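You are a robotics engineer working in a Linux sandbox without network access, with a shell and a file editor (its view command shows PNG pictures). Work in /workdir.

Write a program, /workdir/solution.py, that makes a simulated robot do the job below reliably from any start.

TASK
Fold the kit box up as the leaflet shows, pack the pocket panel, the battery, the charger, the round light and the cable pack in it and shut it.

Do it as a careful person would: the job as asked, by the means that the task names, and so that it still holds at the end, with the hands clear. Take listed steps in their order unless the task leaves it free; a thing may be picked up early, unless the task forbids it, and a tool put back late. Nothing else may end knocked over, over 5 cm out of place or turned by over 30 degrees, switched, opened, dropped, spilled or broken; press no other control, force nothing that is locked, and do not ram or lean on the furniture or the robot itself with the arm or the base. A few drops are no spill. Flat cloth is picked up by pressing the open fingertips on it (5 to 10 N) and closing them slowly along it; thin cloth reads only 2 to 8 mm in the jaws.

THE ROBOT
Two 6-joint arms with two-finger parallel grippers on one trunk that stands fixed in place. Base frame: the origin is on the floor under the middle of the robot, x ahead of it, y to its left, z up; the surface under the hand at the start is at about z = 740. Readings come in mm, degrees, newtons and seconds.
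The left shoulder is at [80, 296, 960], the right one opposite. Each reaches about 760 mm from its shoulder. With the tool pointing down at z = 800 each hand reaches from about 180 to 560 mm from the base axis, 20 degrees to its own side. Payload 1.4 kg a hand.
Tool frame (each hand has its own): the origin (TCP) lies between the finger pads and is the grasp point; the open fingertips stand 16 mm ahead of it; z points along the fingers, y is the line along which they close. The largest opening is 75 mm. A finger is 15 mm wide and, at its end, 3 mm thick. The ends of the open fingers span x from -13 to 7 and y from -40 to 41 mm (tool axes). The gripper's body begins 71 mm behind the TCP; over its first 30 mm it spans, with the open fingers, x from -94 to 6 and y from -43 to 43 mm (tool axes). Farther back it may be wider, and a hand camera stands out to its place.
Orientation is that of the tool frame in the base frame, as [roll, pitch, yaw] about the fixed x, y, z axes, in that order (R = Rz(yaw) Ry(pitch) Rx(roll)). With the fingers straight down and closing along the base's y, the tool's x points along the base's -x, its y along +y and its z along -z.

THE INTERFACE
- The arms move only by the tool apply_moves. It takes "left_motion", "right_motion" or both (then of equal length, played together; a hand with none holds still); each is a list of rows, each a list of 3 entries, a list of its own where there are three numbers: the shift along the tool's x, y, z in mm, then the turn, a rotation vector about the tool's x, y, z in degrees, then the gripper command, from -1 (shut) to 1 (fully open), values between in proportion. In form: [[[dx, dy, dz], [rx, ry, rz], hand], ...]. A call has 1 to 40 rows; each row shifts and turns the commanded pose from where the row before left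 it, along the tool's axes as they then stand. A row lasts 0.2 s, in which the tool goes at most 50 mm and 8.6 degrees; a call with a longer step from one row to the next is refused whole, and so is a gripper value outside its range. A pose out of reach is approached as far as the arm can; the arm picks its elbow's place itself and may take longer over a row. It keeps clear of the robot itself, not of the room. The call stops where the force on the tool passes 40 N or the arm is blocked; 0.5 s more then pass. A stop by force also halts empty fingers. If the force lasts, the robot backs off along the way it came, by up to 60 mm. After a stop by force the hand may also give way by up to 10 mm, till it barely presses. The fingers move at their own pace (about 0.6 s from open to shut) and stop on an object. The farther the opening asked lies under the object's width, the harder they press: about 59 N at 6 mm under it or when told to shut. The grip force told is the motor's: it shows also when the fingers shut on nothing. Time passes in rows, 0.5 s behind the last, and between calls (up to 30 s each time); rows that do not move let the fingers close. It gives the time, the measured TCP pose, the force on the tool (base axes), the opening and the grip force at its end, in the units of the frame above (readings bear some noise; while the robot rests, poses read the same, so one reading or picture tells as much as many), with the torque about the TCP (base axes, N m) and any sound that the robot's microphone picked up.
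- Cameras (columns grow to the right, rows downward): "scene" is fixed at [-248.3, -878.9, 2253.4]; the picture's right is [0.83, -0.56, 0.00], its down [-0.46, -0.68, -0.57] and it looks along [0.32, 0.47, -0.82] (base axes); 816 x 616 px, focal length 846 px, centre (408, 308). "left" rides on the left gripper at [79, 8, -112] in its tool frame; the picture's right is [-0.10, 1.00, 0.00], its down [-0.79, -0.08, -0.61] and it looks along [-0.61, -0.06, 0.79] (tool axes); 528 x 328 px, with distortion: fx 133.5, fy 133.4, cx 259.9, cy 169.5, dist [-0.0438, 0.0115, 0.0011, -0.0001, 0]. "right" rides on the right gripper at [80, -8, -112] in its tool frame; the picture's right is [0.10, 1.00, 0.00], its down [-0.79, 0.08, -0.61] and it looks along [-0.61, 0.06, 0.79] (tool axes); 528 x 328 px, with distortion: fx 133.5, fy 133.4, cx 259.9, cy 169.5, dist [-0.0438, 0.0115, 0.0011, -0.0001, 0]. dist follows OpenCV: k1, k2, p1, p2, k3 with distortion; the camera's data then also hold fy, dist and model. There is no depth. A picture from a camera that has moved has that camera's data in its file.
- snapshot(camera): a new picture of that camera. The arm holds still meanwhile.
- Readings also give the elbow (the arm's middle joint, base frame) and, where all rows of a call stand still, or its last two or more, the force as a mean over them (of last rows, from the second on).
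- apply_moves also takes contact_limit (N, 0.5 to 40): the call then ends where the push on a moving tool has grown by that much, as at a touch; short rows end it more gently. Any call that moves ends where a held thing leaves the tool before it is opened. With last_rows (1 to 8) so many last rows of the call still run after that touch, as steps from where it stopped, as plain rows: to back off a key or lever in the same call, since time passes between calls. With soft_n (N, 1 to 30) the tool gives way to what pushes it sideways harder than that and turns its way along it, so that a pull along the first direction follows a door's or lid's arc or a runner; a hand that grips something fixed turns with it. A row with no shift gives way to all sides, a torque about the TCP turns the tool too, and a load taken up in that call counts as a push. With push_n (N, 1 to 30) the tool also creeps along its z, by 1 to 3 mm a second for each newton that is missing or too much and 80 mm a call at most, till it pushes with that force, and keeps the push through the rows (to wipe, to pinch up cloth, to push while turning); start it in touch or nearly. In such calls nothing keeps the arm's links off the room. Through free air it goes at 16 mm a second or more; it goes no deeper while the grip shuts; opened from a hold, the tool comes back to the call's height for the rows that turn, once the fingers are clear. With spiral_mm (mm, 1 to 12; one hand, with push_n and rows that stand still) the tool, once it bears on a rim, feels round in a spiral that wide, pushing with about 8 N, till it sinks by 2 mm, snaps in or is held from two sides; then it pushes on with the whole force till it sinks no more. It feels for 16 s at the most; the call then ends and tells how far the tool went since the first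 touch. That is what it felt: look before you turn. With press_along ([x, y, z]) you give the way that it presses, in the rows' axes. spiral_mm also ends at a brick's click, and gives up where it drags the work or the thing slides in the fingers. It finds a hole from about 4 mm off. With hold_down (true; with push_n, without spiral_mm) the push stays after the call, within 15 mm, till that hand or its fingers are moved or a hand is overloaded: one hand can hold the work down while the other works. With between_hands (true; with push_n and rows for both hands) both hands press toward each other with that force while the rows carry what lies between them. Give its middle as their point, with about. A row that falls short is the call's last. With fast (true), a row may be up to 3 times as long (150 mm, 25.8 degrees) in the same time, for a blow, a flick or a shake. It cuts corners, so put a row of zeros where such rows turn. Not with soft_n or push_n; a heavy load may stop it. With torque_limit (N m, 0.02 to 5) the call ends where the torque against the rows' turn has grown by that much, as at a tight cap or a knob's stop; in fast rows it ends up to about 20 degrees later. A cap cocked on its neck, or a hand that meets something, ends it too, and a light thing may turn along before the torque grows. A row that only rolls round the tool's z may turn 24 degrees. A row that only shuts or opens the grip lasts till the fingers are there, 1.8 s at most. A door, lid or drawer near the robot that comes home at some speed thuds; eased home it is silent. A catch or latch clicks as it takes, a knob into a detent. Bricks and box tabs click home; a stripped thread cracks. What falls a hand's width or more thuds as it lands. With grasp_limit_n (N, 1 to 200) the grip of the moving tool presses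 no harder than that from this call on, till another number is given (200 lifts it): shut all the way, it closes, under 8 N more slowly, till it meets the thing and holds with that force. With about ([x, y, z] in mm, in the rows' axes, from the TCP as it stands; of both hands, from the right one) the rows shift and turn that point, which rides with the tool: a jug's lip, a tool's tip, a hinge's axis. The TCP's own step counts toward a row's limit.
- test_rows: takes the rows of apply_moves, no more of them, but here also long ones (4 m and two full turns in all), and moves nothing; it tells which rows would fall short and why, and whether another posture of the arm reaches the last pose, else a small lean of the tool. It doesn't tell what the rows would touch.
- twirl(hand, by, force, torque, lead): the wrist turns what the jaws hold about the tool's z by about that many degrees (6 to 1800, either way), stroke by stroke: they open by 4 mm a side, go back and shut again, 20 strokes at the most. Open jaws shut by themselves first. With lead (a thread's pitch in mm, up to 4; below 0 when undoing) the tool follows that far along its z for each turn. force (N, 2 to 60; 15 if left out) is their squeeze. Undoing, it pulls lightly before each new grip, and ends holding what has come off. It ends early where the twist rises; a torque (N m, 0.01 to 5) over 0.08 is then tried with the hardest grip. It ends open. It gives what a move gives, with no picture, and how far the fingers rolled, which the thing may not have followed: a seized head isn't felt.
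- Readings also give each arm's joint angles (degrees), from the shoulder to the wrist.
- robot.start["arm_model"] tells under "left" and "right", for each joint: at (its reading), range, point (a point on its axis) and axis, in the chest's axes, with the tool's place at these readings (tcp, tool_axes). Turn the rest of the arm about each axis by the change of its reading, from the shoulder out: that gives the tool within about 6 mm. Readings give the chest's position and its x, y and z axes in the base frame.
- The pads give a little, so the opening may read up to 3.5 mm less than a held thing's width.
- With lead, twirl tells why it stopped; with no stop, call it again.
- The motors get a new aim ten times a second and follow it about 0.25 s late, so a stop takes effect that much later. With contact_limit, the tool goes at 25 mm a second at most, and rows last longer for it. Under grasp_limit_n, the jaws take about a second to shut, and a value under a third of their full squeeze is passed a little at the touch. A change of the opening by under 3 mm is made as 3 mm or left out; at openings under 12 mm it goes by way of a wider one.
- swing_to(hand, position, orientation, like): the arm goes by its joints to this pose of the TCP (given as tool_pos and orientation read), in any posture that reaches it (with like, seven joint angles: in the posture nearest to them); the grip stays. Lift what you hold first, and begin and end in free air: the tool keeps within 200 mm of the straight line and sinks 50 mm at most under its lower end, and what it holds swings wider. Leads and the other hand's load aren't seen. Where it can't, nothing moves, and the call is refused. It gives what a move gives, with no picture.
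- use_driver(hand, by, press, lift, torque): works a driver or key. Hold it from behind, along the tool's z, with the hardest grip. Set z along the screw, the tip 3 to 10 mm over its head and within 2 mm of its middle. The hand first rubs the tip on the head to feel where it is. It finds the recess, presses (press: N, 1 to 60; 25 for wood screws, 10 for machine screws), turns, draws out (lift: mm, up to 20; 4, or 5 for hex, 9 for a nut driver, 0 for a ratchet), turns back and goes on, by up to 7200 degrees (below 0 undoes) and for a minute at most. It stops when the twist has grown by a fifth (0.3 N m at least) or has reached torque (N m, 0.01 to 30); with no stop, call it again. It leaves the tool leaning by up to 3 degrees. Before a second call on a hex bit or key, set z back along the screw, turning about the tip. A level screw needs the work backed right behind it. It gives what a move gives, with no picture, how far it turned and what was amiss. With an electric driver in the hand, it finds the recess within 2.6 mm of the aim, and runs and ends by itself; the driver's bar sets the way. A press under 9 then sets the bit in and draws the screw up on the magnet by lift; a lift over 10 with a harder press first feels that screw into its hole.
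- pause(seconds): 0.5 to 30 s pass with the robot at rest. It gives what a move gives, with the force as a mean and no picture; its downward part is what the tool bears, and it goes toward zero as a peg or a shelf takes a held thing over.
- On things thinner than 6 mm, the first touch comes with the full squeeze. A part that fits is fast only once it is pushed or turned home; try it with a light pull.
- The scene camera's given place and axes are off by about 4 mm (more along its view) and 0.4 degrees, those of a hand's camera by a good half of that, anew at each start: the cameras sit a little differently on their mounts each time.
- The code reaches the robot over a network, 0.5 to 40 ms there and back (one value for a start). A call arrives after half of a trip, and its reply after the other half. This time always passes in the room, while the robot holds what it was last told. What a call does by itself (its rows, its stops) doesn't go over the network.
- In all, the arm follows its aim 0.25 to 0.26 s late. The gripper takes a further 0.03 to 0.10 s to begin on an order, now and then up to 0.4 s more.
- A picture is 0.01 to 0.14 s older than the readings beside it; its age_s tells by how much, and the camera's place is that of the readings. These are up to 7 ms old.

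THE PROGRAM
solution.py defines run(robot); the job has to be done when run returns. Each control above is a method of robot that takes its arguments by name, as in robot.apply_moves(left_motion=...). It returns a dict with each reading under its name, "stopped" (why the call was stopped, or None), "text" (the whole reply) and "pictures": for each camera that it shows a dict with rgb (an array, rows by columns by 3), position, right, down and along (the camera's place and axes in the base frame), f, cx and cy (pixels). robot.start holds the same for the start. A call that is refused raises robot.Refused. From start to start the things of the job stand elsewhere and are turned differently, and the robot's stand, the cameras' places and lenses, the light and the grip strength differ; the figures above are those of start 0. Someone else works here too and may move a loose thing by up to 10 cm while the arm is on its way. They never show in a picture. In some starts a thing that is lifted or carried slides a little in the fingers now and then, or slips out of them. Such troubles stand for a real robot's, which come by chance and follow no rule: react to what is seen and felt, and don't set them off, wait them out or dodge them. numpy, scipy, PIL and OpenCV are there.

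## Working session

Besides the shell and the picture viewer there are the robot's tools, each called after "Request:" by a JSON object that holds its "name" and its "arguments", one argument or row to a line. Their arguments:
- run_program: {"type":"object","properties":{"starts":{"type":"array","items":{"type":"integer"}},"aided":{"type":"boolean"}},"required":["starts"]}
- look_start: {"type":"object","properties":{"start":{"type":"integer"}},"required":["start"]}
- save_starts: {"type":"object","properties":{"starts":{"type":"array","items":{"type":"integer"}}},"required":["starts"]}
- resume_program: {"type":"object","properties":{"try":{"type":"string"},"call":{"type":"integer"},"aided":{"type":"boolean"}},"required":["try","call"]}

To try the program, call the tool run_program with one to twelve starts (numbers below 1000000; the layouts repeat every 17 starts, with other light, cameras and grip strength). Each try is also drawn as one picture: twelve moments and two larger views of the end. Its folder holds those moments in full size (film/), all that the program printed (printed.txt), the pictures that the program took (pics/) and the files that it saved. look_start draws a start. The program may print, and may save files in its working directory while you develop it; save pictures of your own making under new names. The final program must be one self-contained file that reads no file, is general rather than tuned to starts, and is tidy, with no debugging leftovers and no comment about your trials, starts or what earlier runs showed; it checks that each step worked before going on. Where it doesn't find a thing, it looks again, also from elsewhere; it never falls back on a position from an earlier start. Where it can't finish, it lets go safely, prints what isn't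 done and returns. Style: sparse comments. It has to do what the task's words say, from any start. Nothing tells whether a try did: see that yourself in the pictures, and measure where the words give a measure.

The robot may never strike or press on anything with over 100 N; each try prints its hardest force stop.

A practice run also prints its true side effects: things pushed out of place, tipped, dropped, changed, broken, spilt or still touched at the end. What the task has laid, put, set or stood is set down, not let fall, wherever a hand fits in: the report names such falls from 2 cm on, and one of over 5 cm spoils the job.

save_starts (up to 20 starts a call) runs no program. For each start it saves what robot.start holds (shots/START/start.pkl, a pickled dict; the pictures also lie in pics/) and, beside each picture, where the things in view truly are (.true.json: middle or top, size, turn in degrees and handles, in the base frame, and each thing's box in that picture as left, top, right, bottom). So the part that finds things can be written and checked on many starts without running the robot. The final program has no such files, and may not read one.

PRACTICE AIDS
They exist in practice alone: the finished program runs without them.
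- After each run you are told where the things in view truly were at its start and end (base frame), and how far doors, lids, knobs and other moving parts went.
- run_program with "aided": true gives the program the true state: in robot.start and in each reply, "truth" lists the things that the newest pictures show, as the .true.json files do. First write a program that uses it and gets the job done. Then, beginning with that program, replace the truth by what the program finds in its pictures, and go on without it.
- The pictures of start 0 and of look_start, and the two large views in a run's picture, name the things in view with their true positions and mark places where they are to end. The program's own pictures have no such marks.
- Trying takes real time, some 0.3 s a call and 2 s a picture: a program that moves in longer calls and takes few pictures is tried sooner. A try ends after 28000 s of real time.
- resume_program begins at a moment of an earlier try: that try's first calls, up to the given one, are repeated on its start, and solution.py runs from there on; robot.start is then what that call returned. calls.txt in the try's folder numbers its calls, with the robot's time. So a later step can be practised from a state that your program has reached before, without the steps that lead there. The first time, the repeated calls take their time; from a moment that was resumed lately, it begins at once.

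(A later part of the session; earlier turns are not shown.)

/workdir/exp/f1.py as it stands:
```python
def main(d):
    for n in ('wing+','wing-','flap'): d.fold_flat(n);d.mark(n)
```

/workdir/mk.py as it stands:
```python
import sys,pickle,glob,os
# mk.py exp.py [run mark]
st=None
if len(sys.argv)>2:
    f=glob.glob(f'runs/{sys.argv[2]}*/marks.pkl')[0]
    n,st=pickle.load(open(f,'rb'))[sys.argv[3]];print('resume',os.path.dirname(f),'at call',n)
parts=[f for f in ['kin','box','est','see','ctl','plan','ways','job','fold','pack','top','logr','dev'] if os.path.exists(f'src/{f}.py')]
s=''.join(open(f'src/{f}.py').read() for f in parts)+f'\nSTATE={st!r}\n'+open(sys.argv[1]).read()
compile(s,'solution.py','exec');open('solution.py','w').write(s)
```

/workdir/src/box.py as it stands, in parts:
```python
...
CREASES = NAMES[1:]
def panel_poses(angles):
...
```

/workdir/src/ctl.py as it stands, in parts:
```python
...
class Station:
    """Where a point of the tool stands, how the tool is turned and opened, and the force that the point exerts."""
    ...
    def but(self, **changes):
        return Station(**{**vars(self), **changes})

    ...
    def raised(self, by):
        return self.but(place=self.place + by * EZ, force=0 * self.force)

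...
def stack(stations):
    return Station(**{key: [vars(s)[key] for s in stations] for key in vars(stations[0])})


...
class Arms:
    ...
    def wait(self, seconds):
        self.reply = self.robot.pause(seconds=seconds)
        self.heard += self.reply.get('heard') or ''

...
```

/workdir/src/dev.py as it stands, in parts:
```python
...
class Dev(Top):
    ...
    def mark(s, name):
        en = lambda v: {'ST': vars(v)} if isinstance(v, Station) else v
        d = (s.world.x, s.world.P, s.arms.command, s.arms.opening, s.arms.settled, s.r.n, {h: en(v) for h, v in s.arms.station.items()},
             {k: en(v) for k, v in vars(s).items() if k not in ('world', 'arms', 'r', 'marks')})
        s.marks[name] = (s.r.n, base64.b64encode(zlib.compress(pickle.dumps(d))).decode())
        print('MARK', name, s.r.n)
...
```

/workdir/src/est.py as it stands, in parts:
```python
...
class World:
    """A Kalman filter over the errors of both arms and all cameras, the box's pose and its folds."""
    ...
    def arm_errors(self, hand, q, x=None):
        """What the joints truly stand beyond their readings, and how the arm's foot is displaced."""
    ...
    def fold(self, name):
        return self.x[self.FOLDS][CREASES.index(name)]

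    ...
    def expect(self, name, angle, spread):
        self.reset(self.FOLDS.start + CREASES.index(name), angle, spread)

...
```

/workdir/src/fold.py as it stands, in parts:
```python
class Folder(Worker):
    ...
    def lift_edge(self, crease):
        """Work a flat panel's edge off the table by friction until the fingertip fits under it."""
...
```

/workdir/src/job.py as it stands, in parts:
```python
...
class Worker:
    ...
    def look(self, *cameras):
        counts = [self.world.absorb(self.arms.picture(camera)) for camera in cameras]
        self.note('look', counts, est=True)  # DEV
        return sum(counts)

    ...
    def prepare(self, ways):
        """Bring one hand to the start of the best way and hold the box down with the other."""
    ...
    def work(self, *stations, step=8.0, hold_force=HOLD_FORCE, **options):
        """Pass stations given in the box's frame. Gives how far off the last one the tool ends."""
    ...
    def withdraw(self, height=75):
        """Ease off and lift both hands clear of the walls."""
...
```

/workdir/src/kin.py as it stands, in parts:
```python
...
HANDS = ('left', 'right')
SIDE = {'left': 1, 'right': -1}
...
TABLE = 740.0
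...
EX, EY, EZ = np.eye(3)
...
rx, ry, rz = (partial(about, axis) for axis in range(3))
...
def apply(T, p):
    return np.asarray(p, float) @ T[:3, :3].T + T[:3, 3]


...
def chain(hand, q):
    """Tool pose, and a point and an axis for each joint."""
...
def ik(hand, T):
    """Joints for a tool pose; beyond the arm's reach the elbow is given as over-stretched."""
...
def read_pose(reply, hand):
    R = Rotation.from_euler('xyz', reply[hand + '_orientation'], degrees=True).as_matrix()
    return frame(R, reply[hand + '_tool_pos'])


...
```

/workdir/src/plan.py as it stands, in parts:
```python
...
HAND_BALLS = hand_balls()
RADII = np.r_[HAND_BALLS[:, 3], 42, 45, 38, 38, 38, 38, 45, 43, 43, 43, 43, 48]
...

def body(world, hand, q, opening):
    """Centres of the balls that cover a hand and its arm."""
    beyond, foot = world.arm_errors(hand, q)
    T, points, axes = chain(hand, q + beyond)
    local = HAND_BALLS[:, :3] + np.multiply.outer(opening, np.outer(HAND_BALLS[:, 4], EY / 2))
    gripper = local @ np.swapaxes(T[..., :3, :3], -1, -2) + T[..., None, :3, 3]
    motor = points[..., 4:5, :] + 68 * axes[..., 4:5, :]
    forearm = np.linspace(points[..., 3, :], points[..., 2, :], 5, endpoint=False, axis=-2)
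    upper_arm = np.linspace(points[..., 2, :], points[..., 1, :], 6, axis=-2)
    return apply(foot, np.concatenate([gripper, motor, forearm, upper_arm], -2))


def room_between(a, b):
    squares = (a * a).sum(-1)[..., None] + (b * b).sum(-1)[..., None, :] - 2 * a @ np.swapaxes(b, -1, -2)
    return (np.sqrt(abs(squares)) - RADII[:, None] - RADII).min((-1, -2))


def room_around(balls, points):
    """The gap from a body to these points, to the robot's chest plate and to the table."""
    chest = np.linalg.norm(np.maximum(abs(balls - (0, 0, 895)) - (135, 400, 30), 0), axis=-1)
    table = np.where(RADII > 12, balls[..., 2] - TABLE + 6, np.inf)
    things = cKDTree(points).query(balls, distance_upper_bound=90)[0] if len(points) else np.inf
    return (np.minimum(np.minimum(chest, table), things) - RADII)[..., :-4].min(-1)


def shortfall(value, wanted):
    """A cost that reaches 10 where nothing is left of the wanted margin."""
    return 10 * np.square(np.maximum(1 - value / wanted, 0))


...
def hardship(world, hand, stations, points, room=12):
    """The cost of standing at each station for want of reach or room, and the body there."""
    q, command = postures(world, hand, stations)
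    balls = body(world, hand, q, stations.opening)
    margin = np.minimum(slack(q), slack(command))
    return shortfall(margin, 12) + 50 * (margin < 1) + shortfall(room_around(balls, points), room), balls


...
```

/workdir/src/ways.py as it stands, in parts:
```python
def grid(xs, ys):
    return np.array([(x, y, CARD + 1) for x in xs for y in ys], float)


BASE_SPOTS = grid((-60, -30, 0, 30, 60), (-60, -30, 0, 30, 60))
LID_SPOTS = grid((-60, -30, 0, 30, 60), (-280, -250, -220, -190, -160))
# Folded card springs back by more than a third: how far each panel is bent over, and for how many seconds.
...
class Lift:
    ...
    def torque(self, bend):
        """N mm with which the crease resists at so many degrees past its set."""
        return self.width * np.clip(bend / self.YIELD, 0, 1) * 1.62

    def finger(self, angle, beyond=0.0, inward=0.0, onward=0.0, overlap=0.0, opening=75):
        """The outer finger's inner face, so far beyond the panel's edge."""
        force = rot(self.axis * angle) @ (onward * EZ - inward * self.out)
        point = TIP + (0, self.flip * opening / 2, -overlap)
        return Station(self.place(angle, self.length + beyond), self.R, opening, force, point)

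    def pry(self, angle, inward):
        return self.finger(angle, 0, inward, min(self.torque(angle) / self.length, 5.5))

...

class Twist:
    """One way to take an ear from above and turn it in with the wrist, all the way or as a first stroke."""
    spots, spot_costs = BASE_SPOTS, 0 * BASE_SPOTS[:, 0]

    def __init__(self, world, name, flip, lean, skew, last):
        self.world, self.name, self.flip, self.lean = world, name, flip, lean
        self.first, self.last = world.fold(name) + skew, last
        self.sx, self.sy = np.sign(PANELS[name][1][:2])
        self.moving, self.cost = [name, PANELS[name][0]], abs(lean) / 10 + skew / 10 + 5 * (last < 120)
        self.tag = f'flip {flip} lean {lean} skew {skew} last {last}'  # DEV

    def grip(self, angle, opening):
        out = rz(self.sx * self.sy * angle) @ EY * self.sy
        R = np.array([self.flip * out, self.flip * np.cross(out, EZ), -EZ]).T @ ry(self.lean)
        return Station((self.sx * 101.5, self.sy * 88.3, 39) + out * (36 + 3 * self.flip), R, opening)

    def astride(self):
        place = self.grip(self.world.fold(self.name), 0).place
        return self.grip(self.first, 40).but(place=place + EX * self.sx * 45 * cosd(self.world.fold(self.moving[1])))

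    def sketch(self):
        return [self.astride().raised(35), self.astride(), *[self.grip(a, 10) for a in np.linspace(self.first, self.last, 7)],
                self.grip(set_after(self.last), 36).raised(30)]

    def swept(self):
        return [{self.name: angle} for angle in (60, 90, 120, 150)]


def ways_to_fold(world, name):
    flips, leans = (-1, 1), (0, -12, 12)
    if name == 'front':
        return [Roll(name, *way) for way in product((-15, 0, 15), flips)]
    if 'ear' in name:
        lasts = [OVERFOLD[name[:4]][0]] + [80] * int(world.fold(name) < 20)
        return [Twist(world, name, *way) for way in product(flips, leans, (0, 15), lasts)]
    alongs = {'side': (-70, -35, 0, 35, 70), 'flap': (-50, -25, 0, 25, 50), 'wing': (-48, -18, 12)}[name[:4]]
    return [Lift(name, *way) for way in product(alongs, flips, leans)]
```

```bash
cd /workdir && cat runs/039*/out.txt | cut -c1-170; cat > tmp/b.py <<'E'
exec(open('/workdir/tmp/lib.py').read())
import re,collections
out=pickle.load(open(glob.glob('runs/039*/chest.pkl')[0],'rb'))
w=World();w.SAG=0*w.SAG;c=collections.Counter();hit=[];free=[]
for h,Ts,g,t in out:
    m=re.search(r'\(row (\d+): ([^;]*)',t)
    c[m and m[2]]+=1
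    if m and 'body' in m[2] and int(m[1])>2:
        k=int(m[1])-1;q=ik(h,Ts[k]);b=body(w,h,q,np.array((g+1)*37.5))
        d=np.linalg.norm(np.maximum(abs(b-(0,0,895))-(135,400,30),0),axis=-1)[:-4]-RADII[:-4]
        hit.append((round(d.min()),int(d.argmin()),h,b[d.argmin()].round().tolist(),q.round().tolist()))
print(c)
for x in sorted(hit)[::max(1,len(hit)//45)]:print(x)
E
python3 tmp/b.py
```

```text
real 93 cpu 3
Counter({"the arm would meet the robot's body": 155, None: 136, 'the arm would meet the other arm': 7, 'joint 6 at its end (1 is at the shoulder)': 2})
(-24, 2, 'left', [109.0, -9.0, 873.0], [-76.0, 52.0, 80.0, 62.0, 40.0, 36.0])
(-24, 2, 'right', [104.0, -28.0, 922.0], [62.0, -9.0, 147.0, 27.0, -26.0, -103.0])
(-20, 1, 'left', [158.0, 33.0, 903.0], [-70.0, 27.0, 138.0, -2.0, 39.0, -71.0])
(-16, 2, 'right', [143.0, 100.0, 918.0], [61.0, 30.0, 110.0, 40.0, -0.0, -106.0])
(-11, 1, 'right', [152.0, 20.0, 953.0], [74.0, 25.0, 122.0, 19.0, -40.0, 66.0])
(-7, 2, 'left', [152.0, 219.0, 908.0], [-40.0, 11.0, 139.0, 27.0, -15.0, -4.0])
(-7, 2, 'right', [152.0, -119.0, 908.0], [28.0, 9.0, 142.0, 42.0, -8.0, -74.0])
(-4, 1, 'left', [168.0, -153.0, 945.0], [-77.0, 59.0, 64.0, 72.0, 40.0, -53.0])
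(3, 2, 'right', [124.0, -341.0, 952.0], [-47.0, 8.0, 143.0, 44.0, 40.0, 7.0])
(4, 2, 'left', [163.0, 258.0, 870.0], [-2.0, 21.0, 146.0, 11.0, -42.0, 3.0])
(5, 11, 'left', [162.0, -49.0, 922.0], [-74.0, 31.0, 97.0, 48.0, 14.0, -16.0])
(7, 2, 'left', [166.0, 94.0, 861.0], [-61.0, 37.0, 112.0, 32.0, 30.0, 16.0])
(7, 2, 'right', [166.0, -66.0, 865.0], [46.0, 24.0, 128.0, 13.0, -4.0, -45.0])
(9, 1, 'left', [187.0, 93.0, 868.0], [-58.0, 37.0, 135.0, 31.0, 36.0, -24.0])
(11, 2, 'right', [170.0, -224.0, 858.0], [37.0, 23.0, 139.0, 16.0, 15.0, 8.0])
(12, 2, 'right', [171.0, -269.0, 858.0], [34.0, 18.0, 148.0, 7.0, -13.0, 12.0])
(14, 2, 'left', [118.0, 56.0, 963.0], [-69.0, 37.0, 94.0, 69.0, 23.0, 28.0])
(15, 1, 'right', [193.0, -99.0, 925.0], [57.0, 22.0, 138.0, 35.0, -27.0, 30.0])
(16, 2, 'right', [175.0, -24.0, 892.0], [42.0, 41.0, 137.0, -8.0, 41.0, -91.0])
(17, 1, 'left', [195.0, -148.0, 930.0], [-73.0, 54.0, 75.0, 46.0, 14.0, -17.0])
(18, 17, 'right', [171.0, -69.0, 868.0], [47.0, 4.0, 148.0, 5.0, 20.0, 39.0])
(21, 1, 'left', [199.0, 99.0, 895.0], [-55.0, 30.0, 136.0, 35.0, 37.0, -72.0])
(21, 8, 'left', [170.0, 112.0, 850.0], [-57.0, 25.0, 123.0, 44.0, 8.0, -32.0])
(22, 10, 'left', [170.0, -91.0, 848.0], [-62.0, 33.0, 131.0, -23.0, -19.0, -22.0])
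(23, 2, 'left', [150.0, 439.0, 842.0], [35.0, 18.0, 145.0, 4.0, -8.0, -34.0])
(24, 2, 'left', [183.0, 353.0, 858.0], [37.0, 22.0, 142.0, 10.0, -14.0, 9.0])
(25, 16, 'left', [169.0, 323.0, 842.0], [34.0, 16.0, 149.0, 33.0, -25.0, 53.0])
(27, 2, 'left', [184.0, 256.0, 850.0], [3.0, 11.0, 148.0, 19.0, 30.0, 42.0])
(27, 6, 'right', [172.0, -333.0, 865.0], [-3.0, -1.0, 140.0, 54.0, -8.0, -42.0])
(29, 1, 'right', [207.0, 53.0, 919.0], [67.0, 37.0, 115.0, -2.0, -4.0, 69.0])
(29, 2, 'right', [183.0, -393.0, 843.0], [-40.0, 21.0, 141.0, 4.0, -5.0, -5.0])
(30, 2, 'left', [137.0, 240.0, 979.0], [14.0, -11.0, 149.0, 45.0, -15.0, 31.0])
(30, 12, 'left', [187.0, 170.0, 889.0], [-49.0, 7.0, 141.0, 43.0, 28.0, -83.0])
(31, 2, 'right', [189.0, -402.0, 936.0], [-61.0, 33.0, 129.0, 43.0, 35.0, -21.0])
(32, 1, 'right', [210.0, 102.0, 923.0], [70.0, 54.0, 78.0, 68.0, -23.0, 61.0])
(33, 2, 'left', [167.0, 124.0, 818.0], [-47.0, 25.0, 141.0, -19.0, -27.0, 10.0])
(33, 17, 'left', [179.0, 427.0, 866.0], [44.0, 16.0, 133.0, 46.0, 4.0, 91.0])
(36, 2, 'right', [185.0, -1.0, 832.0], [51.0, 30.0, 120.0, 42.0, -28.0, -99.0])
(37, 2, 'right', [139.0, -319.0, 986.0], [-5.0, 3.0, 138.0, 54.0, -1.0, 5.0])
(38, 19, 'right', [194.0, -153.0, 852.0], [48.0, 15.0, 143.0, 22.0, -0.0, 42.0])
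(39, 18, 'right', [175.0, -142.0, 826.0], [38.0, 18.0, 144.0, 16.0, 15.0, 97.0])
(41, 2, 'right', [179.0, -434.0, 832.0], [-50.0, 17.0, 144.0, -10.0, 10.0, 2.0])
(42, 20, 'right', [197.0, -27.0, 852.0], [57.0, 29.0, 121.0, 30.0, -0.0, 78.0])
(44, 2, 'right', [185.0, -33.0, 818.0], [47.0, 40.0, 112.0, 62.0, -27.0, -100.0])
(47, 1, 'right', [220.0, -423.0, 844.0], [-38.0, 42.0, 143.0, 25.0, 32.0, -44.0])
(47, 18, 'left', [177.0, 378.0, 818.0], [33.0, 33.0, 135.0, 39.0, -13.0, 99.0])
(50, 11, 'left', [207.0, 312.0, 929.0], [10.0, 6.0, 137.0, 67.0, -31.0, -108.0])
(55, 11, 'right', [203.0, -279.0, 830.0], [-14.0, 36.0, 143.0, 33.0, 29.0, -68.0])
(58, 11, 'left', [208.0, 134.0, 834.0], [-42.0, 37.0, 124.0, 43.0, -20.0, -52.0])
(59, 19, 'left', [194.0, 432.0, 820.0], [53.0, 43.0, 126.0, 47.0, -24.0, 30.0])
(62, 11, 'left', [202.0, 436.0, 830.0], [27.0, 25.0, 147.0, 11.0, 30.0, -71.0])
(64, 20, 'right', [220.0, -331.0, 851.0], [-8.0, 30.0, 134.0, 51.0, -24.0, 90.0])
```

```bash
cd /workdir && cat > tmp/b.py <<'E'
exec(open('/workdir/tmp/lib.py').read())
import re,collections
from scipy.optimize import least_squares
out=pickle.load(open(glob.glob('runs/039*/chest.pkl')[0],'rb'))
w=World();w.SAG=0*w.SAG
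print(out[0][3][:600]);print(out[1][3][:600])
for mode in (0,1):
  hit=[];free=[];info=[]
  for h,Ts,g,t in out:
    m=re.search(r'\(row (\d+): ([^;]*)',t);op=np.array(75. if mode else (g+1)*37.5)
    B=lambda k:body(w,h,ik(h,Ts[k]),op)[:-4]*(1,SIDE[h],1)
    if m and 'body' in m[2] and int(m[1])>2:
        k=int(m[1])-1;hit.append((B(k)+B(k-1))/2);info.append((h,ik(h,Ts[k]),Ts[k][:3,3],g))
    elif not m: free.append(B(-1))
  hit,free=np.array(hit),np.array(free)
  def D(p,b):
    b=np.stack([b[...,0],abs(b[...,1]),b[...,2]],-1)
    v=abs(b-(0,0,p[0]))-p[1:4];d1=np.linalg.norm(np.maximum(v,0),axis=-1)+np.minimum(v.max(-1),0)
    v=abs(b-(60,300,p[4]))-p[5:8];d2=np.linalg.norm(np.maximum(v,0),axis=-1)+np.minimum(v.max(-1),0)
    return np.minimum(d1,d2)-RADII[:-4]-p[8:]
  p0=np.r_[895,140,400,30,930,80,80,40,np.zeros(len(RADII)-4)]
  f=lambda p:np.r_[D(p,hit).min(1),np.minimum(D(p,free).min(1),0),(p-p0)*.1]
  r=least_squares(f,p0,loss='soft_l1',f_scale=4);print(r.cost,r.x)
  e=D(r.x,hit).min(1);print(np.percentile(e,[0,5,25,50,75,95,100]),np.sort(D(r.x,free).min(1))[:8])
for i in np.argsort(-e)[:8]:print(e[i].round(),info[i])
E
python3 tmp/b.py
```

```text
every row is in reach
left hand would fall short: row 35, 36, 37, 38, 39 (row 35: the arm would meet the robot's body; short by 3.0 mm and 0.0 degrees; no clear posture reaches the last pose from here)
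2618.488004458387 [829.1 171.5 433.5  36.9 943.1  81.7  79.3  12.5  -0.2 -17.8 -16.6 -14.9  -0.   -9.   -6.3  -2.3 -34.3 -11.8 -10.    8.5   5.5   1.2  -8.4  -6.8 -14.6 -14.1 -21.6   2.8   4.4  -2.7   1.    1.7   0.
   0.    0.    0.    0. ]
[-22.1 -11.1  -4.8   0.2   6.   15.4  23.9] [-10.3  -8.4  -8.2  -6.7  -6.7  -5.9  -1.5  -0.9]
1120.0987682879595 [824.4 163.3 429.6  31.4 947.2  64.6  80.1  25.2  -2.  -11.5  -7.6  -8.4   0.   -0.8  -0.4  -4.4  -1.8 -10.6  -0.7  -5.   -7.9  -0.1  -4.5  -4.4  -2.5  -3.5  -1.5  -4.1  -1.8   1.    4.2   1.6   0.
   0.    0.    0.    0. ]
[-15.7  -6.4  -3.2   0.1   3.    7.4   9.8] [-1.5 -0.8 -0.4 -0.4 -0.4 -0.4 -0.1 -0. ]
10.0 ('right', array([  61.7,   -9.5,  146.8,   27.4,  -26.1, -103.1]), array([214. , -87.2, 850. ]), 1.0)
9.0 ('left', array([ 27.9, -14.5, 147.2,  34.6,   7.9,  16.2]), array([220. , 396.7, 850. ]), -1.0)
8.0 ('left', array([ 61.2,  16.2, 142.4,  22. , -30. ,  28.6]), array([244. , 424.4, 800. ]), 1.0)
8.0 ('right', array([  61.4,   37.9,  105. ,   38. ,  -30. , -106.7]), array([286. ,  17.6, 770. ]), 1.0)
8.0 ('right', array([  47.2,   39.6,  112.1,   61.8,  -27. , -100.5]), array([ 244. , -155.9,  770. ]), -1.0)
8.0 ('right', array([-40.5,  20.4, 141.6,   3.3,   2.7,  -4.9]), array([ 268. , -462.3,  750. ]), -1.0)
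8.0 ('right', array([ 51.4,  30. , 119.6,  42.3, -27.7, -99.4]), array([ 268. , -101.7,  770. ]), 1.0)
8.0 ('left', array([-61. ,  35. , 121.2,  24.6,  42. , 106.3]), array([292. ,  46.7, 750. ]), 1.0)
```

```bash
cd /workdir && python3 - <<'E'
s=open('tmp/b.py').read()
s=s[:s.index('  def D(p,b)')].replace('(0,1):','(1,):').replace("print(out[0][3][:600]);print(out[1][3][:600])","")+'''
def D(p,b,each=False):
    b=np.stack([b[...,0],abs(b[...,1]),b[...,2]],-1);d=[]
    for lo,hi in (((-100,-500,p[0]),p[1:4]),((0,p[4],800),p[5:8]),((-100,-100,800),(p[8],p[9],1300))):
        v=np.maximum(np.array(lo)-b,b-np.array(hi));d.append(np.linalg.norm(np.maximum(v,0),axis=-1)+np.minimum(v.max(-1),0))
    return np.argmin(d,0) if each else np.min(d,0)-RADII[:-4]
L=pickle.load(open(glob.glob(f'runs/038*/log.pkl')[0],'rb'));r=L[-1][2]
b38=body(w,'left',ik('left',read_pose(r,'left')),np.array(0.))[:-4]
for z0 in (700,790,820):
  p0=np.r_[z0,160,425,856,230,125,380,965,30,30]
  f=lambda p:np.r_[D(p,hit).min(1),np.minimum(D(p,free).min(1),0),(p-p0)*.02]
  r=least_squares(f,p0,loss='soft_l1',f_scale=4);print(r.cost,r.x)
  e=D(r.x,hit).min(1);print(np.percentile(e,[0,5,25,50,75,95,100]),np.sort(D(r.x,free).min(1))[:8], 'run38',D(r.x,b38).min(),D(r.x,b38).argmin(),b38[[1,2,21]])
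for i in range(len(hit)):
    k=D(r.x,hit[i]).argmin();o=D(r.x,hit[i],1)[k]
    if o>0 or abs(e[i])>9: print(o,k,hit[i,k],e[i].round())
'''
open('tmp/b.py','w').write(s)
E
python3 tmp/b.py
```

```text
1650.9083482546807 [700.  160.  426.1 849.2 230.  116.  314.7 985.7  30.   30. ]
[-14.4  -9.   -4.2   1.    3.6   9.   11.2] [-28.4 -19.7  -5.7  -4.6  -4.6  -4.6  -3.3  -3.1] run38 14.771999489975293 2 [[ 253.   -74.3  916.6]
 [ 190.7 -187.8  872.8]
 [ 279.7 -126.2  951.4]]
1436.3728089993006 [794.2 160.6 429.  848.6 230.  116.  314.7 986.1  30.   30. ]
[-15.   -7.9  -4.1   0.9   3.3   8.3  11.1] [-19.7  -6.   -5.7  -5.2  -5.2  -5.2  -3.7  -2.7] run38 14.66262881695733 2 [[ 253.   -74.3  916.6]
 [ 190.7 -187.8  872.8]
 [ 279.7 -126.2  951.4]]
1439.0221661842443 [793.4 160.6 427.2 848.6 230.  116.  314.7 985.7  30.   30. ]
[-15.   -7.9  -4.1   0.9   3.3   8.5  11.1] [-19.7  -5.7  -5.2  -5.2  -5.2  -4.5  -3.8  -2.7] run38 14.651482802786845 2 [[ 253.   -74.3  916.6]
 [ 190.7 -187.8  872.8]
 [ 279.7 -126.2  951.4]]
0 17 [181.6 427.1 865.6] 9.0
0 5 [175.9 141.1 846.4] 9.0
0 10 [175.5 191.9 872.4] 11.0
0 2 [153.3 438.6 842.2] -13.0
1 2 [139.6 240.5 979.4] -0.0
1 2 [149.7 313.3 943. ] 10.0
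1 2 [142.4 292.8 985.7] 2.0
0 2 [ 173.6 -100.8  851.6] -11.0
0 2 [169.6 124.2 817.9] -15.0
0 10 [175.5 -25.3 872.4] 11.0
0 1 [193.6 -19.3 824.6] -10.0
0 16 [178.5 446.8 822.8] 10.0
0 7 [187.7 -86.  855.3] 11.0
0 2 [174.3 256.4 823.8] -10.0
1 2 [133.6 241.9 968. ] -6.0
1 2 [127.3 341.  952.2] 5.0
1 2 [142.4 318.7 985.7] 3.0
0 7 [184.3 125.7 863.5] 11.0
```

```bash
cd /workdir && cat > tmp/b.py <<'E'
exec(open('/workdir/tmp/lib.py').read())
import re
from scipy.optimize import least_squares
out=pickle.load(open(glob.glob('runs/039*/chest.pkl')[0],'rb'))
w=World();w.SAG=0*w.SAG;hit=[];free=[]
for h,Ts,g,t in out:
    m=re.search(r'\(row (\d+): ([^;]*)',t)
    if m and 'body' in m[2] and int(m[1])>2: k=int(m[1])-1;hit.append((h,(Ts[k]+Ts[k-1])/2,75.))
    elif not m: free.append((h,Ts[-1],75.))
L=pickle.load(open(glob.glob(f'runs/038*/log.pkl')[0],'rb'));hit.append(('left',read_pose(L[-1][2],'left'),0.))
def prep(l): return np.array([body(w,h,ik(h,T),np.array(o))[:-4] for h,T,o in l]),np.array([T for h,T,o in l]),np.array([SIDE[h] for h,T,o in l])
H,F=prep(hit),prep(free)
def D(p,S):
    b,T,s=S;b=b.copy();rad=RADII[:-4].copy();rad[2]=p[8];rad[1]=p[9]
    b[:,2]=np.einsum('nij,nj->ni',T[:,:3,:3],np.c_[0*s+p[5],s*p[6],0*s+p[7]])+T[:,:3,3]
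    b[...,1]=abs(b[...,1]);v=np.maximum(np.array((-100,-500,p[0]))-b,b-p[1:4])
    d1=np.linalg.norm(np.maximum(v,0),axis=-1)+np.minimum(v.max(-1),0)
    d2=np.linalg.norm(b-np.clip(b,(60,300,800),(60,300,960)),axis=-1)-p[4]
    return np.minimum(d1,d2)-rad
p0=np.r_[794,160,429,849,65,84,8,-118,24,43]
f=lambda p:np.r_[D(p,H).min(1),np.minimum(D(p,F).min(1),0),(p-p0)*.02]
r=least_squares(f,p0,loss='soft_l1',f_scale=4);print(r.cost,r.x)
e=D(r.x,H).min(1);k=D(r.x,H).argmin(1);print(np.percentile(e,[0,5,25,50,75,95,100]),np.sort(D(r.x,F).min(1))[:8],e[-1],k[-1])
for j in np.unique(k):print(j,(k==j).sum(),e[k==j].mean().round(1),e[k==j].std().round(1))
E
python3 tmp/b.py
```

```text
817.5623656958433 [ 794.8  161.5  432.9  857.    63.4   85.9    9.  -121.9   16.4   32.9]
[-8.5 -6.  -2.2  0.1  2.3  5.6 11.4] [-7.2 -6.6 -2.8  0.1  0.7  1.1  1.1  2.9] 8.57086533007611 2
0 1 -1.0 0.0
1 3 0.2 2.3
2 54 0.3 2.9
3 1 -8.4 0.0
5 6 0.5 2.2
6 6 1.2 3.2
7 8 -2.5 5.9
8 13 -0.5 3.8
9 4 -6.1 1.5
10 14 2.1 2.6
11 3 -1.9 2.5
13 6 1.1 2.0
14 6 -0.3 3.1
16 16 -1.6 4.5
17 3 -2.5 4.5
18 11 1.7 2.7
20 1 -0.9 0.0
```

```bash
cd /workdir && python3 - <<'E'
s=open('src/plan.py').read()
s=s.replace('''to the robot's chest plate and to the table."""
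    chest = np.linalg.norm(np.maximum(abs(balls - (0, 0, 895)) - (135, 400, 30), 0), axis=-1)
''','''to the robot's trunk and to the table."""
    plate = np.linalg.norm(np.maximum(abs(balls - (0, 0, 826)) - (162, 433, 31), 0), axis=-1)
    shoulders = np.linalg.norm(abs(balls) - np.clip(balls, (60, 300, 860), (60, 300, 960)), axis=-1) - 63
''').replace("np.minimum(np.minimum(chest, table), things)","np.minimum(np.min([plate, shoulders, table], 0), things)")
open('src/plan.py','w').write(s)
E
python3 mk.py exp/f1.py 035 front
```

```text
resume runs/035_start3 at call 145
```

Request:
{"name": "resume_program", "arguments": {
  "try": "runs/035_start3",
  "call": 145,
  "aided": true
}}

```text
start 3: the program ran to its end; ended at 300 s after 5 calls; force stops 0; side effects: kb box lid is still touched; picture: runs/040_start3/film.png
truly, at the start (base frame, mm): kit box middle [418.0, 99.0, 741.0], turned 176.0 degrees; pocket panel middle [614.0, -240.0, 748.0], turned 37.0 degrees; kit box inside top [418.0, 97.0, 743.0], turned 176.0 degrees; battery middle [360.0, -354.0, 749.0], turned -117.0 degrees; charger middle [642.0, 182.0, 749.0], turned -112.0 degrees; round light middle [500.0, 467.0, 749.0], turned 55.0 degrees; cable pack middle [312.0, 369.0, 749.0], turned -174.0 degrees; kit box right front ear middle [298.0, 225.0, 741.0], turned to -0.0 degrees (shut 90.0, open 0.0); kit box front wall middle [426.0, 217.0, 741.0], turned to -0.0 degrees (shut 90.0, open 0.0); kit box wall top middle [428.0, 246.0, 741.0], turned to -0.0 degrees (shut 90.0, open 0.0); kit box inner wall middle [430.0, 276.0, 741.0], turned to -0.0 degrees (shut 90.0, open 0.0); kit box right side middle [290.0, 107.0, 741.0], turned to 0.0 degrees (shut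 90.0, open 0.0); kit box lid flap middle [395.0, -240.0, 741.0], turned to 0.0 degrees (shut 90.0, open 0.0); kit box left front ear middle [554.0, 207.0, 741.0], turned to -0.0 degrees (shut 90.0, open 0.0); kit box right back ear middle [282.0, -10.0, 741.0], turned to 0.0 degrees (shut 90.0, open 0.0); kit box left side middle [546.0, 90.0, 741.0], turned to 0.0 degrees (shut 90.0, open 0.0)
truly, at the end (base frame, mm): kit box middle [368.0, 99.0, 742.0], turned -178.0 degrees; pocket panel middle [614.0, -240.0, 748.0], turned 37.0 degrees; kit box inside top [368.0, 97.0, 743.0], turned -178.0 degrees; battery middle [360.0, -354.0, 749.0], turned -117.0 degrees; charger middle [642.0, 182.0, 749.0], turned -112.0 degrees; round light middle [500.0, 467.0, 749.0], turned 55.0 degrees; cable pack middle [312.0, 369.0, 749.0], turned -174.0 degrees; kit box left lid wing middle [495.0, -131.0, 742.0], turned to 0.2 degrees (shut 90.0, open 0.0); kit box right lid wing middle [260.0, -140.0, 742.0], turned to 0.3 degrees (shut 90.0, open 0.0); kit box lid middle [377.0, -132.0, 741.0], turned to 0.0 degrees (shut 90.0, open 0.0); kit box lid flap middle [381.0, -241.0, 742.0], turned to 0.1 degrees (shut 90.0, open 0.0); kit box back wall middle [373.0, -19.0, 741.0], turned to -0.0 degrees (shut 90.0, open 0.0); kit box right back ear middle [300.0, 10.0, 768.0], turned to 94.7 degrees (shut 90.0, open 0.0); kit box left back ear middle [444.0, 13.0, 768.0], turned to 89.7 degrees (shut 90.0, open 0.0); kit box right side middle [267.0, 95.0, 768.0], turned to 90.4 degrees (shut 90.0, open 0.0); kit box left side middle [470.0, 103.0, 768.0], turned to 89.4 degrees (shut 90.0, open 0.0)
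truly, parts that move: kit box right front ear turns from 90 (shut) to 0 (open) degrees: -0 at the start, -0 to -0 on the way, -0 at the end; kit box front wall turns from 90 (shut) to 0 (open) degrees: -0 at the start, -0 to 89.5 on the way, 89.5 at the end; kit box wall top turns from 90 (shut) to 0 (open) degrees: -0 at the start, -0 to 88.1 on the way, 88.1 at the end; kit box inner wall turns from 90 (shut) to 0 (open) degrees: -0 at the start, -0 to 91.1 on the way, 91.1 at the end; kit box right side turns from 90 (shut) to 0 (open) degrees: 0 at the start, 0 to 90.4 on the way, 90.4 at the end; kit box lid flap turns from 90 (shut) to 0 (open) degrees: 0 at the start, 0 to 0.1 on the way, 0.1 at the end; kit box left front ear turns from 90 (shut) to 0 (open) degrees: -0 at the start, -0 to -0 on the way, -0 at the end; kit box right back ear turns from 90 (shut) to 0 (open) degrees: 0 at the start, 0 to 94.7 on the way, 94.7 at the end
```

```bash
cd /workdir && cat runs/040*/out.txt | cut -c1-150
```

```text
choose wing+ right [  97. -248.] flip 1 lean 0 cost [ 0.8  0.   0.8 30. ] spot [ -60. -250.]
297s look [268, 133] #148 b368,99,2 FW=90 iw=91 lbe=90 ls=89 rbe=95 rs=90 wt=88 | est [367.4  99.2   2.5] front=90~0 top=90~1 inner=90~1 side+=89~0 fe
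!! 149 None ["row 6 (row 6: the arm would meet the robot's body; short by 3.0 mm and 1.0 degrees)"]
299s hold [0. 0. 0.] #149 b368,99,2  F [-0.9  0.1  0.4] w75
!! 150 None ["row 1 (row 1: the arm would meet the robot's body; short by 21.0 mm and 4.0 degrees)"]
FAILED a hand was held up ['fold_flat', 'lift_edge', 'work']
real 15 cpu 4
```

```bash
cd /workdir && python3 - <<'E'
s=open('src/plan.py').read()
a=s.index('def body(');b=s.index('def room_between')
s=s[:a]+'''def told_body(hand, q, opening):
    """Centres of the balls that cover a hand and its arm, as the robot takes them to be."""
    T, points, axes = chain(hand, q)
    local = HAND_BALLS[:, :3] + np.multiply.outer(opening, np.outer(HAND_BALLS[:, 4], EY / 2))
    gripper = local @ np.swapaxes(T[..., :3, :3], -1, -2) + T[..., None, :3, 3]
    motor = points[..., 4:5, :] + 68 * axes[..., 4:5, :]
    forearm = np.linspace(points[..., 3, :], points[..., 2, :], 5, endpoint=False, axis=-2)
    upper_arm = np.linspace(points[..., 2, :], points[..., 1, :], 6, axis=-2)
    return np.concatenate([gripper, motor, forearm, upper_arm], -2)


def body(world, hand, q, opening):
    beyond, foot = world.arm_errors(hand, q)
    return apply(foot, told_body(hand, q + beyond, opening))


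'''+s[b:]
a=s.index('def room_around');b=s.index('def shortfall')
s=s[:a]+'''def room_to_trunk(balls):
    plate = np.linalg.norm(np.maximum(abs(balls - (0, 0, 826)) - (162, 433, 31), 0), axis=-1)
    shoulders = np.linalg.norm(abs(balls) - np.clip(balls, (60, 300, 860), (60, 300, 960)), axis=-1) - 63
    return (np.minimum(plate, shoulders) - RADII)[..., :-4].min(-1)


def room_around(balls, points):
    """The gap from a body to these points, to the table and to the robot's trunk."""
    table = np.where(RADII > 12, balls[..., 2] - TABLE + 6, np.inf)
    things = cKDTree(points).query(balls, distance_upper_bound=90)[0] if len(points) else np.inf
    return np.minimum((np.minimum(table, things) - RADII).min(-1), room_to_trunk(balls))


'''+s[b:]
s=s.replace('''    return shortfall(margin, 12) + 50 * (margin < 1) + shortfall(room_around(balls, points), room), balls''',
'''    margin = np.minimum(margin, room_to_trunk(told_body(hand, command, stations.opening)) - 4)
    return shortfall(margin, 12) + 50 * (margin < 1) + shortfall(room_around(balls, points), room), balls''')
open('src/plan.py','w').write(s)
s=open('src/ways.py').read()
s=s.replace("LID_SPOTS = grid((-60, -30, 0, 30, 60), (-280, -250, -220, -190, -160))","LID_SPOTS = grid((-60, -30, 0, 30, 60), (-275, -250, -225, -200))")
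open('src/ways.py','w').write(s)
E
python3 mk.py exp/f1.py 035 front
```

```text
resume runs/035_start3 at call 145
```

Request:
{"name": "resume_program", "arguments": {
  "try": "runs/035_start3",
  "call": 145,
  "aided": true
}}

```text
start 3: the program ran to its end; ended at 396 s after 59 calls; force stops 0; side effects: none; picture: runs/041_start3/film.png
truly, at the start (base frame, mm): kit box middle [418.0, 99.0, 741.0], turned 176.0 degrees; pocket panel middle [614.0, -240.0, 748.0], turned 37.0 degrees; kit box inside top [418.0, 97.0, 743.0], turned 176.0 degrees; battery middle [360.0, -354.0, 749.0], turned -117.0 degrees; charger middle [642.0, 182.0, 749.0], turned -112.0 degrees; round light middle [500.0, 467.0, 749.0], turned 55.0 degrees; cable pack middle [312.0, 369.0, 749.0], turned -174.0 degrees; kit box right front ear middle [298.0, 225.0, 741.0], turned to -0.0 degrees (shut 90.0, open 0.0); kit box front wall middle [426.0, 217.0, 741.0], turned to -0.0 degrees (shut 90.0, open 0.0); kit box wall top middle [428.0, 246.0, 741.0], turned to -0.0 degrees (shut 90.0, open 0.0); kit box inner wall middle [430.0, 276.0, 741.0], turned to -0.0 degrees (shut 90.0, open 0.0); kit box right side middle [290.0, 107.0, 741.0], turned to 0.0 degrees (shut 90.0, open 0.0); kit box lid flap middle [395.0, -240.0, 741.0], turned to 0.0 degrees (shut 90.0, open 0.0); kit box left front ear middle [554.0, 207.0, 741.0], turned to -0.0 degrees (shut 90.0, open 0.0); kit box right back ear middle [282.0, -10.0, 741.0], turned to 0.0 degrees (shut 90.0, open 0.0); kit box left side middle [546.0, 90.0, 741.0], turned to 0.0 degrees (shut 90.0, open 0.0)
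truly, at the end (base frame, mm): kit box middle [369.0, 99.0, 742.0], turned -178.0 degrees; pocket panel middle [614.0, -240.0, 748.0], turned 37.0 degrees; kit box inside top [369.0, 97.0, 743.0], turned -178.0 degrees; battery middle [360.0, -354.0, 749.0], turned -117.0 degrees; charger middle [642.0, 182.0, 749.0], turned -112.0 degrees; round light middle [500.0, 467.0, 749.0], turned 55.0 degrees; cable pack middle [312.0, 369.0, 749.0], turned -174.0 degrees; kit box lid flap middle [382.0, -213.0, 763.0], turned to 103.2 degrees (shut 90.0, open 0.0); kit box lid middle [378.0, -132.0, 741.0], turned to 0.0 degrees (shut 90.0, open 0.0); kit box back wall middle [374.0, -19.0, 742.0], turned to -0.0 degrees (shut 90.0, open 0.0); kit box right lid wing middle [286.0, -139.0, 762.0], turned to 102.5 degrees (shut 90.0, open 0.0); kit box left lid wing middle [471.0, -132.0, 762.0], turned to 101.8 degrees (shut 90.0, open 0.0); kit box right back ear middle [300.0, 10.0, 768.0], turned to 94.6 degrees (shut 90.0, open 0.0); kit box left back ear middle [445.0, 14.0, 768.0], turned to 89.6 degrees (shut 90.0, open 0.0); kit box right side middle [268.0, 95.0, 768.0], turned to 90.3 degrees (shut 90.0, open 0.0); kit box left side middle [471.0, 103.0, 768.0], turned to 89.3 degrees (shut 90.0, open 0.0)
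truly, parts that move: kit box right front ear turns from 90 (shut) to 0 (open) degrees: -0 at the start, -0 to -0 on the way, -0 at the end; kit box front wall turns from 90 (shut) to 0 (open) degrees: -0 at the start, -0 to 89.5 on the way, 89.5 at the end; kit box wall top turns from 90 (shut) to 0 (open) degrees: -0 at the start, -0 to 88.1 on the way, 88.1 at the end; kit box inner wall turns from 90 (shut) to 0 (open) degrees: -0 at the start, -0 to 91.2 on the way, 91.2 at the end; kit box right side turns from 90 (shut) to 0 (open) degrees: 0 at the start, 0 to 90.4 on the way, 90.3 at the end; kit box lid flap turns from 90 (shut) to 0 (open) degrees: 0 at the start, 0 to 172 on the way, 103.2 at the end; kit box left front ear turns from 90 (shut) to 0 (open) degrees: -0 at the start, -0 to -0 on the way, -0 at the end; kit box right back ear turns from 90 (shut) to 0 (open) degrees: 0 at the start, 0 to 94.7 on the way, 94.6 at the end
```

```bash
cd /workdir && cat runs/041*/out.txt | cut -c1-130
```

```text
choose wing+ right [  97. -248.] flip 1 lean 0 cost [ 1.   0.   0.6 30. ] spot [ -30. -225.]
296s look [127, 131] #148 b368,99,2 FW=90 iw=91 lbe=90 ls=89 rbe=95 rs=90 wt=88 | est [367.5  99.3   2.5] front=90~0 top=90~1 inne
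298s hold [-1.7 -0.1  0.5] #149 b368,99,2  F [-1.5  0.1  0.3] w75
300s down [-0.5 -0.8  0.4] #150 b368,99,2  F [2.6 0.4 5.1] w75
302s pry1 [-0.2 -0.4 -3. ] #151 b368,99,2 llw=4 F [10.5 -0.7 -2.2] w75
305s pry2 [ 1.8 -0.6 -3. ] #152 b368,99,2 llw=23 F [13.9  2.5 -2.5] w75
306s rel #153 b368,99,2 llw=8 F [-0.7  1.3  0.2] w75
309s 45 [ 6.6  0.4 -3.2] #154 b368,99,2 llw=32 F [10.5  0.4 -1.4] w75
311s over [-0.7 -0.4 -2.9] #155 b368,99,2 llw=172 F [ 1.4 -1.1  7.4] w30
312s held 3.0 [-0.8  0.  -3.9] #156 b368,99,2  F [-0.7  0.1  3.3] w30
314s held 2.4 [-0.8  0.  -3.9] #157 b368,99,2  F [-0.4 -1.4  3.2] w30
316s held 2.4 [-0.8  0.  -3.9] #158 b368,99,2  F [-0.4  0.2  3.6] w30
317s held 2.4 [-0.8  0.  -3.9] #159 b368,99,2  F [ 0.1 -0.   2.9] w30
319s held 2.4 [-0.8  0.  -3.9] #160 b368,99,2  F [-0.6  0.6  4.7] w30
323s look [135, 138] #164 b369,99,2 llw=102 | est [367.4  99.1   2.4] front=90~0 top=90~1 inner=90~1 side+=89~0 fear+=90~1 bear+=8
MARK wing+ 164
choose wing- left [ -97. -248.] flip -1 lean 12 cost [ 4.2  3.   0.6 30. ] spot [  60. -275.]
329s look [122, 153] #167 b369,99,2  | est [368.   99.    2.4] front=90~0 top=90~1 inner=90~1 side+=89~0 fear+=90~1 bear+=89~1 win
332s hold [-0.   2.2  2.7] #168 b369,99,2  F [-0.7  0.   0.1] w74
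333s down [-0.5  4.2 -3.2] #169 b369,99,2  F [-1.5  5.2  0.3] w74
335s pry1 [ 2.   5.4 -2.4] #170 b369,99,2 rlw=5 F [-7.1 -3.3 -1.7] w75
339s pry2 [ 2.4  4.6 -2. ] #171 b369,99,2 rlw=28 F [-11.    4.5  -1.6] w75
340s rel #172 b369,99,2 rlw=10 F [-0.5  1.2  0.7] w74
342s 45 [-2.5  3.8 -1.7] #173 b369,99,2 rlw=37 F [-9.9  5.7 -0.2] w75
345s over [-1.1 -0.8  1.5] #174 b369,99,2 rlw=172 F [-3.4  2.1  8.8] w30
346s held -1.7 [ 1.5  0.  -6.8] #175 b369,99,2  F [-3.1  1.6  9. ] w30
348s held -1.7 [ 1.5  0.  -7.2] #176 b369,99,2  F [-3.   0.4 10.8] w30
349s held -1.6 [ 1.6  0.  -7.4] #177 b369,99,2  F [-2.9  1.2 10. ] w30
351s held -1.6 [ 1.6  0.  -7.6] #178 b369,99,2  F [-2.2 -2.4 11.8] w30
352s held -1.5 [ 1.6  0.  -7.8] #179 b369,99,2  F [-2.6 -2.4 11.2] w30
357s look [139, 196] #183 b369,99,2 rlw=102 | est [368.3  99.5   2.5] front=90~0 top=90~1 inner=90~1 side+=89~0 fear+=90~1 bear+=8
MARK wing- 183
choose flap right [  25.  -317.7] flip -1 lean 0 cost [ 0.9  0.   0.6 30. ] spot [   0. -200.]
364s look [181, 154] #186 b369,99,2  | est [367.9  99.3   2.5] front=90~0 top=90~1 inner=90~1 side+=89~0 fear+=90~1 bear+=88~1 win
367s hold [-0.6  0.8 -0.1] #187 b369,99,2  F [-1.3 -0.5  0. ] w75
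369s down [0.8 0.  0.2] #188 b369,99,2  F [2.7 0.8 6.7] w74
370s pry1 [ 1.  -0.2 -1.9] #189 b369,99,2 lf=5 F [  0.8 -10.7  -1.9] w75
374s pry2 [ 1.8 -0.2 -1.9] #190 b369,99,2 lf=27 F [  0.7 -10.6  -1. ] w75
375s rel #191 b369,99,2 lf=10 F [-1.2 -0.5  0.1] w75
378s 45 [ 0.5 -3.8 -0.5] #192 b369,99,2 lf=38 F [ 0.3 -8.7  0.4] w75
380s over [ 1.3  4.4 -0.2] #193 b369,99,2 lf=172 F [-0.4 -0.4 10.7] w29
381s held 0.8 [ 0.   0.9 -6.1] #194 b369,99,2  F [-1.8 -0.3  8.1] w30
383s held 0.7 [ 0.   0.7 -4.9] #195 b369,99,2  F [ 1.5 -0.1  7. ] w30
384s held 0.6 [ 0.   0.6 -4. ] #196 b369,99,2  F [1.5 0.  7. ] w30
386s held 0.6 [ 0.   0.6 -4. ] #197 b369,99,2  F [1.5 0.7 7.4] w30
388s held 0.6 [ 0.   0.6 -4. ] #198 b369,99,2  F [1.4 0.2 6.2] w30
389s held 0.6 [ 0.   0.6 -4. ] #199 b369,99,2  F [0.1 0.9 5.9] w30
391s held 0.6 [ 0.   0.6 -4. ] #200 b369,99,2  F [ 0.8 -0.3  6.9] w30
395s look [175, 191] #204 b369,99,2 lf=103 | est [367.5  99.    2.7] front=90~0 top=90~1 inner=90~1 flap=101~1 side+=89~0 fear+=90
MARK flap 204
real 177 cpu 13
```

```bash
cd /workdir && python3 - <<'E'
s=open('src/ways.py').read()
s=s.replace('''class Twist:''','''class Rear(Lift):
    """Raises the lid by its far end, and then the back wall by a push near their common crease."""
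    SEAT, YIELD = 2.2, 30

    def __init__(self, *way):
        super().__init__(*way)
        self.length = 227.7
        self.moving = ['back', 'lid', 'flap', 'wing+', 'wing-']

    def place(self, angle, radius):
        return super().place(angle, radius - 1.8e-3 * angle ** 2)

    def bend(self, angle):
        overlap = np.interp(angle, (self.SEAT, 70), (5.5, 16))
        station = self.finger(angle, 0, np.interp(angle, (20, 70), (5, 0)), self.torque(angle) / self.length, overlap)
        return station.but(R=rx(np.interp(angle, (5, 30), (0, 13))) @ self.R)

    def push(self, back, lid, radius, force=0.0, drag=0.0):
        """The shut fingertips on the lid's outer face, so far from its crease."""
        T = panel_poses([{'back': back, 'lid': lid}.get(name, 0) for name in CREASES])['lid']
        R = rx(np.interp(back + lid, (65, 100, 170), (50, 40, 0)) - self.TILT) @ self.R
        return Station(apply(T, (self.hinge[0], -144.5 - radius, -2)), R, 0, T[:3, :3] @ (0, -drag, force))

    def sketch(self):
        return [self.finger(0, 4).raised(60), self.finger(0, 4), self.pry(0, 9), self.bend(22), self.bend(45),
                self.bend(70), self.push(70, 30, 90), self.push(90, 15, 15, 6), self.push(40, 15, 170).raised(-30)]

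    def swept(self):
        return [dict(back=back, lid=25) for back in (60, 90)]


class Twist:''')
s=s.replace("""    if 'ear' in name:
        lasts""","""    if name == 'back':
        return [Rear(name, *way) for way in product((-30, 0, 30), flips, (0, -12, 12, -24, 24))]
    if 'ear' in name:
        lasts""")
open('src/ways.py','w').write(s)
s=open('src/fold.py').read()
s+='''
    def fold_back(self):
        way = self.prepare(ways_to_fold(self.world, 'back'))
        self.lift_edge(way)
        miss = self.work(way.bend(55), way.bend(70), step=15)
        self.note('70', miss)  # DEV
        for at in ((52, 38, 150, 1.5), (65, 32, 100, 2), (80, 22, 50, 3), (90, 15, 15, 6), (90, 15, 15, 7)):
            miss = self.work(way.push(*at), step=15)
            self.note('push', at, miss)  # DEV
        self.arms.wait(6)
        self.note('held')  # DEV
        for at in ((70, 15, 15, 2), (45, 15, 15), (30, 15, 60), (30, 15, 200)):
            miss = self.work(way.push(*at), step=15)
            self.note('push', at, miss)  # DEV
        self.withdraw()
        self.world.expect('back', 48, 5)
        self.world.expect('lid', 18, 6)
        self.look(*HANDS, 'scene')
'''
open('src/fold.py','w').write(s)
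E
cat > exp/f1.py <<'E'
def main(d):
    d.fold_back();d.mark('back')
E
python3 mk.py exp/f1.py 041 flap
```

```text
resume runs/041_start3 at call 204
```

Request:
{"name": "resume_program", "arguments": {
  "try": "runs/041_start3",
  "call": 204,
  "aided": true
}}

```text
start 3: the program ran to its end; ended at 404 s after 4 calls; force stops 0; side effects: kb box left side is still touched; picture: runs/042_start3/film.png
truly, at the start (base frame, mm): kit box middle [418.0, 99.0, 741.0], turned 176.0 degrees; pocket panel middle [614.0, -240.0, 748.0], turned 37.0 degrees; kit box inside top [418.0, 97.0, 743.0], turned 176.0 degrees; battery middle [360.0, -354.0, 749.0], turned -117.0 degrees; charger middle [642.0, 182.0, 749.0], turned -112.0 degrees; round light middle [500.0, 467.0, 749.0], turned 55.0 degrees; cable pack middle [312.0, 369.0, 749.0], turned -174.0 degrees; kit box right front ear middle [298.0, 225.0, 741.0], turned to -0.0 degrees (shut 90.0, open 0.0); kit box front wall middle [426.0, 217.0, 741.0], turned to -0.0 degrees (shut 90.0, open 0.0); kit box wall top middle [428.0, 246.0, 741.0], turned to -0.0 degrees (shut 90.0, open 0.0); kit box inner wall middle [430.0, 276.0, 741.0], turned to -0.0 degrees (shut 90.0, open 0.0); kit box right side middle [290.0, 107.0, 741.0], turned to 0.0 degrees (shut 90.0, open 0.0); kit box lid flap middle [395.0, -240.0, 741.0], turned to 0.0 degrees (shut 90.0, open 0.0); kit box left front ear middle [554.0, 207.0, 741.0], turned to -0.0 degrees (shut 90.0, open 0.0); kit box right back ear middle [282.0, -10.0, 741.0], turned to 0.0 degrees (shut 90.0, open 0.0); kit box left side middle [546.0, 90.0, 741.0], turned to 0.0 degrees (shut 90.0, open 0.0)
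truly, at the end (base frame, mm): kit box middle [369.0, 99.0, 746.0], turned -178.0 degrees; pocket panel middle [614.0, -240.0, 748.0], turned 37.0 degrees; kit box inside top [369.0, 97.0, 748.0], turned -178.0 degrees; battery middle [360.0, -354.0, 749.0], turned -117.0 degrees; charger middle [642.0, 182.0, 749.0], turned -112.0 degrees; round light middle [500.0, 467.0, 749.0], turned 55.0 degrees; cable pack middle [312.0, 369.0, 749.0], turned -174.0 degrees; kit box inner wall middle [367.0, 184.0, 774.0], turned to 91.2 degrees (shut 90.0, open 0.0); kit box wall top middle [368.0, 188.0, 799.0], turned to 88.0 degrees (shut 90.0, open 0.0); kit box front wall middle [367.0, 191.0, 773.0], turned to 89.5 degrees (shut 90.0, open 0.0); kit box lid flap middle [383.0, -213.0, 768.0], turned to 103.2 degrees (shut 90.0, open 0.0); kit box left side middle [472.0, 103.0, 768.0], turned to 89.3 degrees (shut 90.0, open 0.0); kit box lid middle [378.0, -132.0, 746.0], turned to -0.2 degrees (shut 90.0, open 0.0); kit box left lid wing middle [472.0, -132.0, 762.0], turned to 101.8 degrees (shut 90.0, open 0.0); kit box right front ear middle [295.0, 184.0, 776.0], turned to 89.6 degrees (shut 90.0, open 0.0); kit box right lid wing middle [287.0, -139.0, 771.0], turned to 102.5 degrees (shut 90.0, open 0.0)
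truly, parts that move: kit box right front ear turns from 90 (shut) to 0 (open) degrees: -0 at the start, -0 to 89.6 on the way, 89.6 at the end; kit box front wall turns from 90 (shut) to 0 (open) degrees: -0 at the start, -0 to 89.5 on the way, 89.5 at the end; kit box wall top turns from 90 (shut) to 0 (open) degrees: -0 at the start, -0 to 88 on the way, 88 at the end; kit box inner wall turns from 90 (shut) to 0 (open) degrees: -0 at the start, -0 to 91.2 on the way, 91.2 at the end; kit box right side turns from 90 (shut) to 0 (open) degrees: 0 at the start, 0 to 90.4 on the way, 90.3 at the end; kit box lid flap turns from 90 (shut) to 0 (open) degrees: 0 at the start, 0 to 172 on the way, 103.2 at the end; kit box left front ear turns from 90 (shut) to 0 (open) degrees: -0 at the start, -0 to 89.6 on the way, 89.6 at the end; kit box right back ear turns from 90 (shut) to 0 (open) degrees: 0 at the start, 0 to 94.7 on the way, 94.6 at the end
```

```bash
cd /workdir && cat runs/042*/out.txt | cut -c1-250
```

```text
choose back right [ 30.  -91.5] flip -1 lean 0 cost [ 8.8  0.2  8.2 15. ] spot [60. 60.]
402s look [158, 204] #207 b369,99,2 FW=90 iw=91 lbe=90 lfe=90 llw=102 ls=89 lf=103 rbe=95 rfe=90 rlw=102 rs=90 wt=88 | est [368.   99.4   2.6] front=90~0 top=90~1 inner=90~1 flap=101~1 side+=89~0 fear+=90~1 bear+=89~1 wing+=101~0 side-=89~0 fear-=90~
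404s hold [-9.1  0.1 21. ] #208 b369,99,2 TILT3  F [-1.9 -1.   0.2] w75
FAILED the holding hand does not bear on the card ['fold_back', 'prepare']
real 13 cpu 5
```

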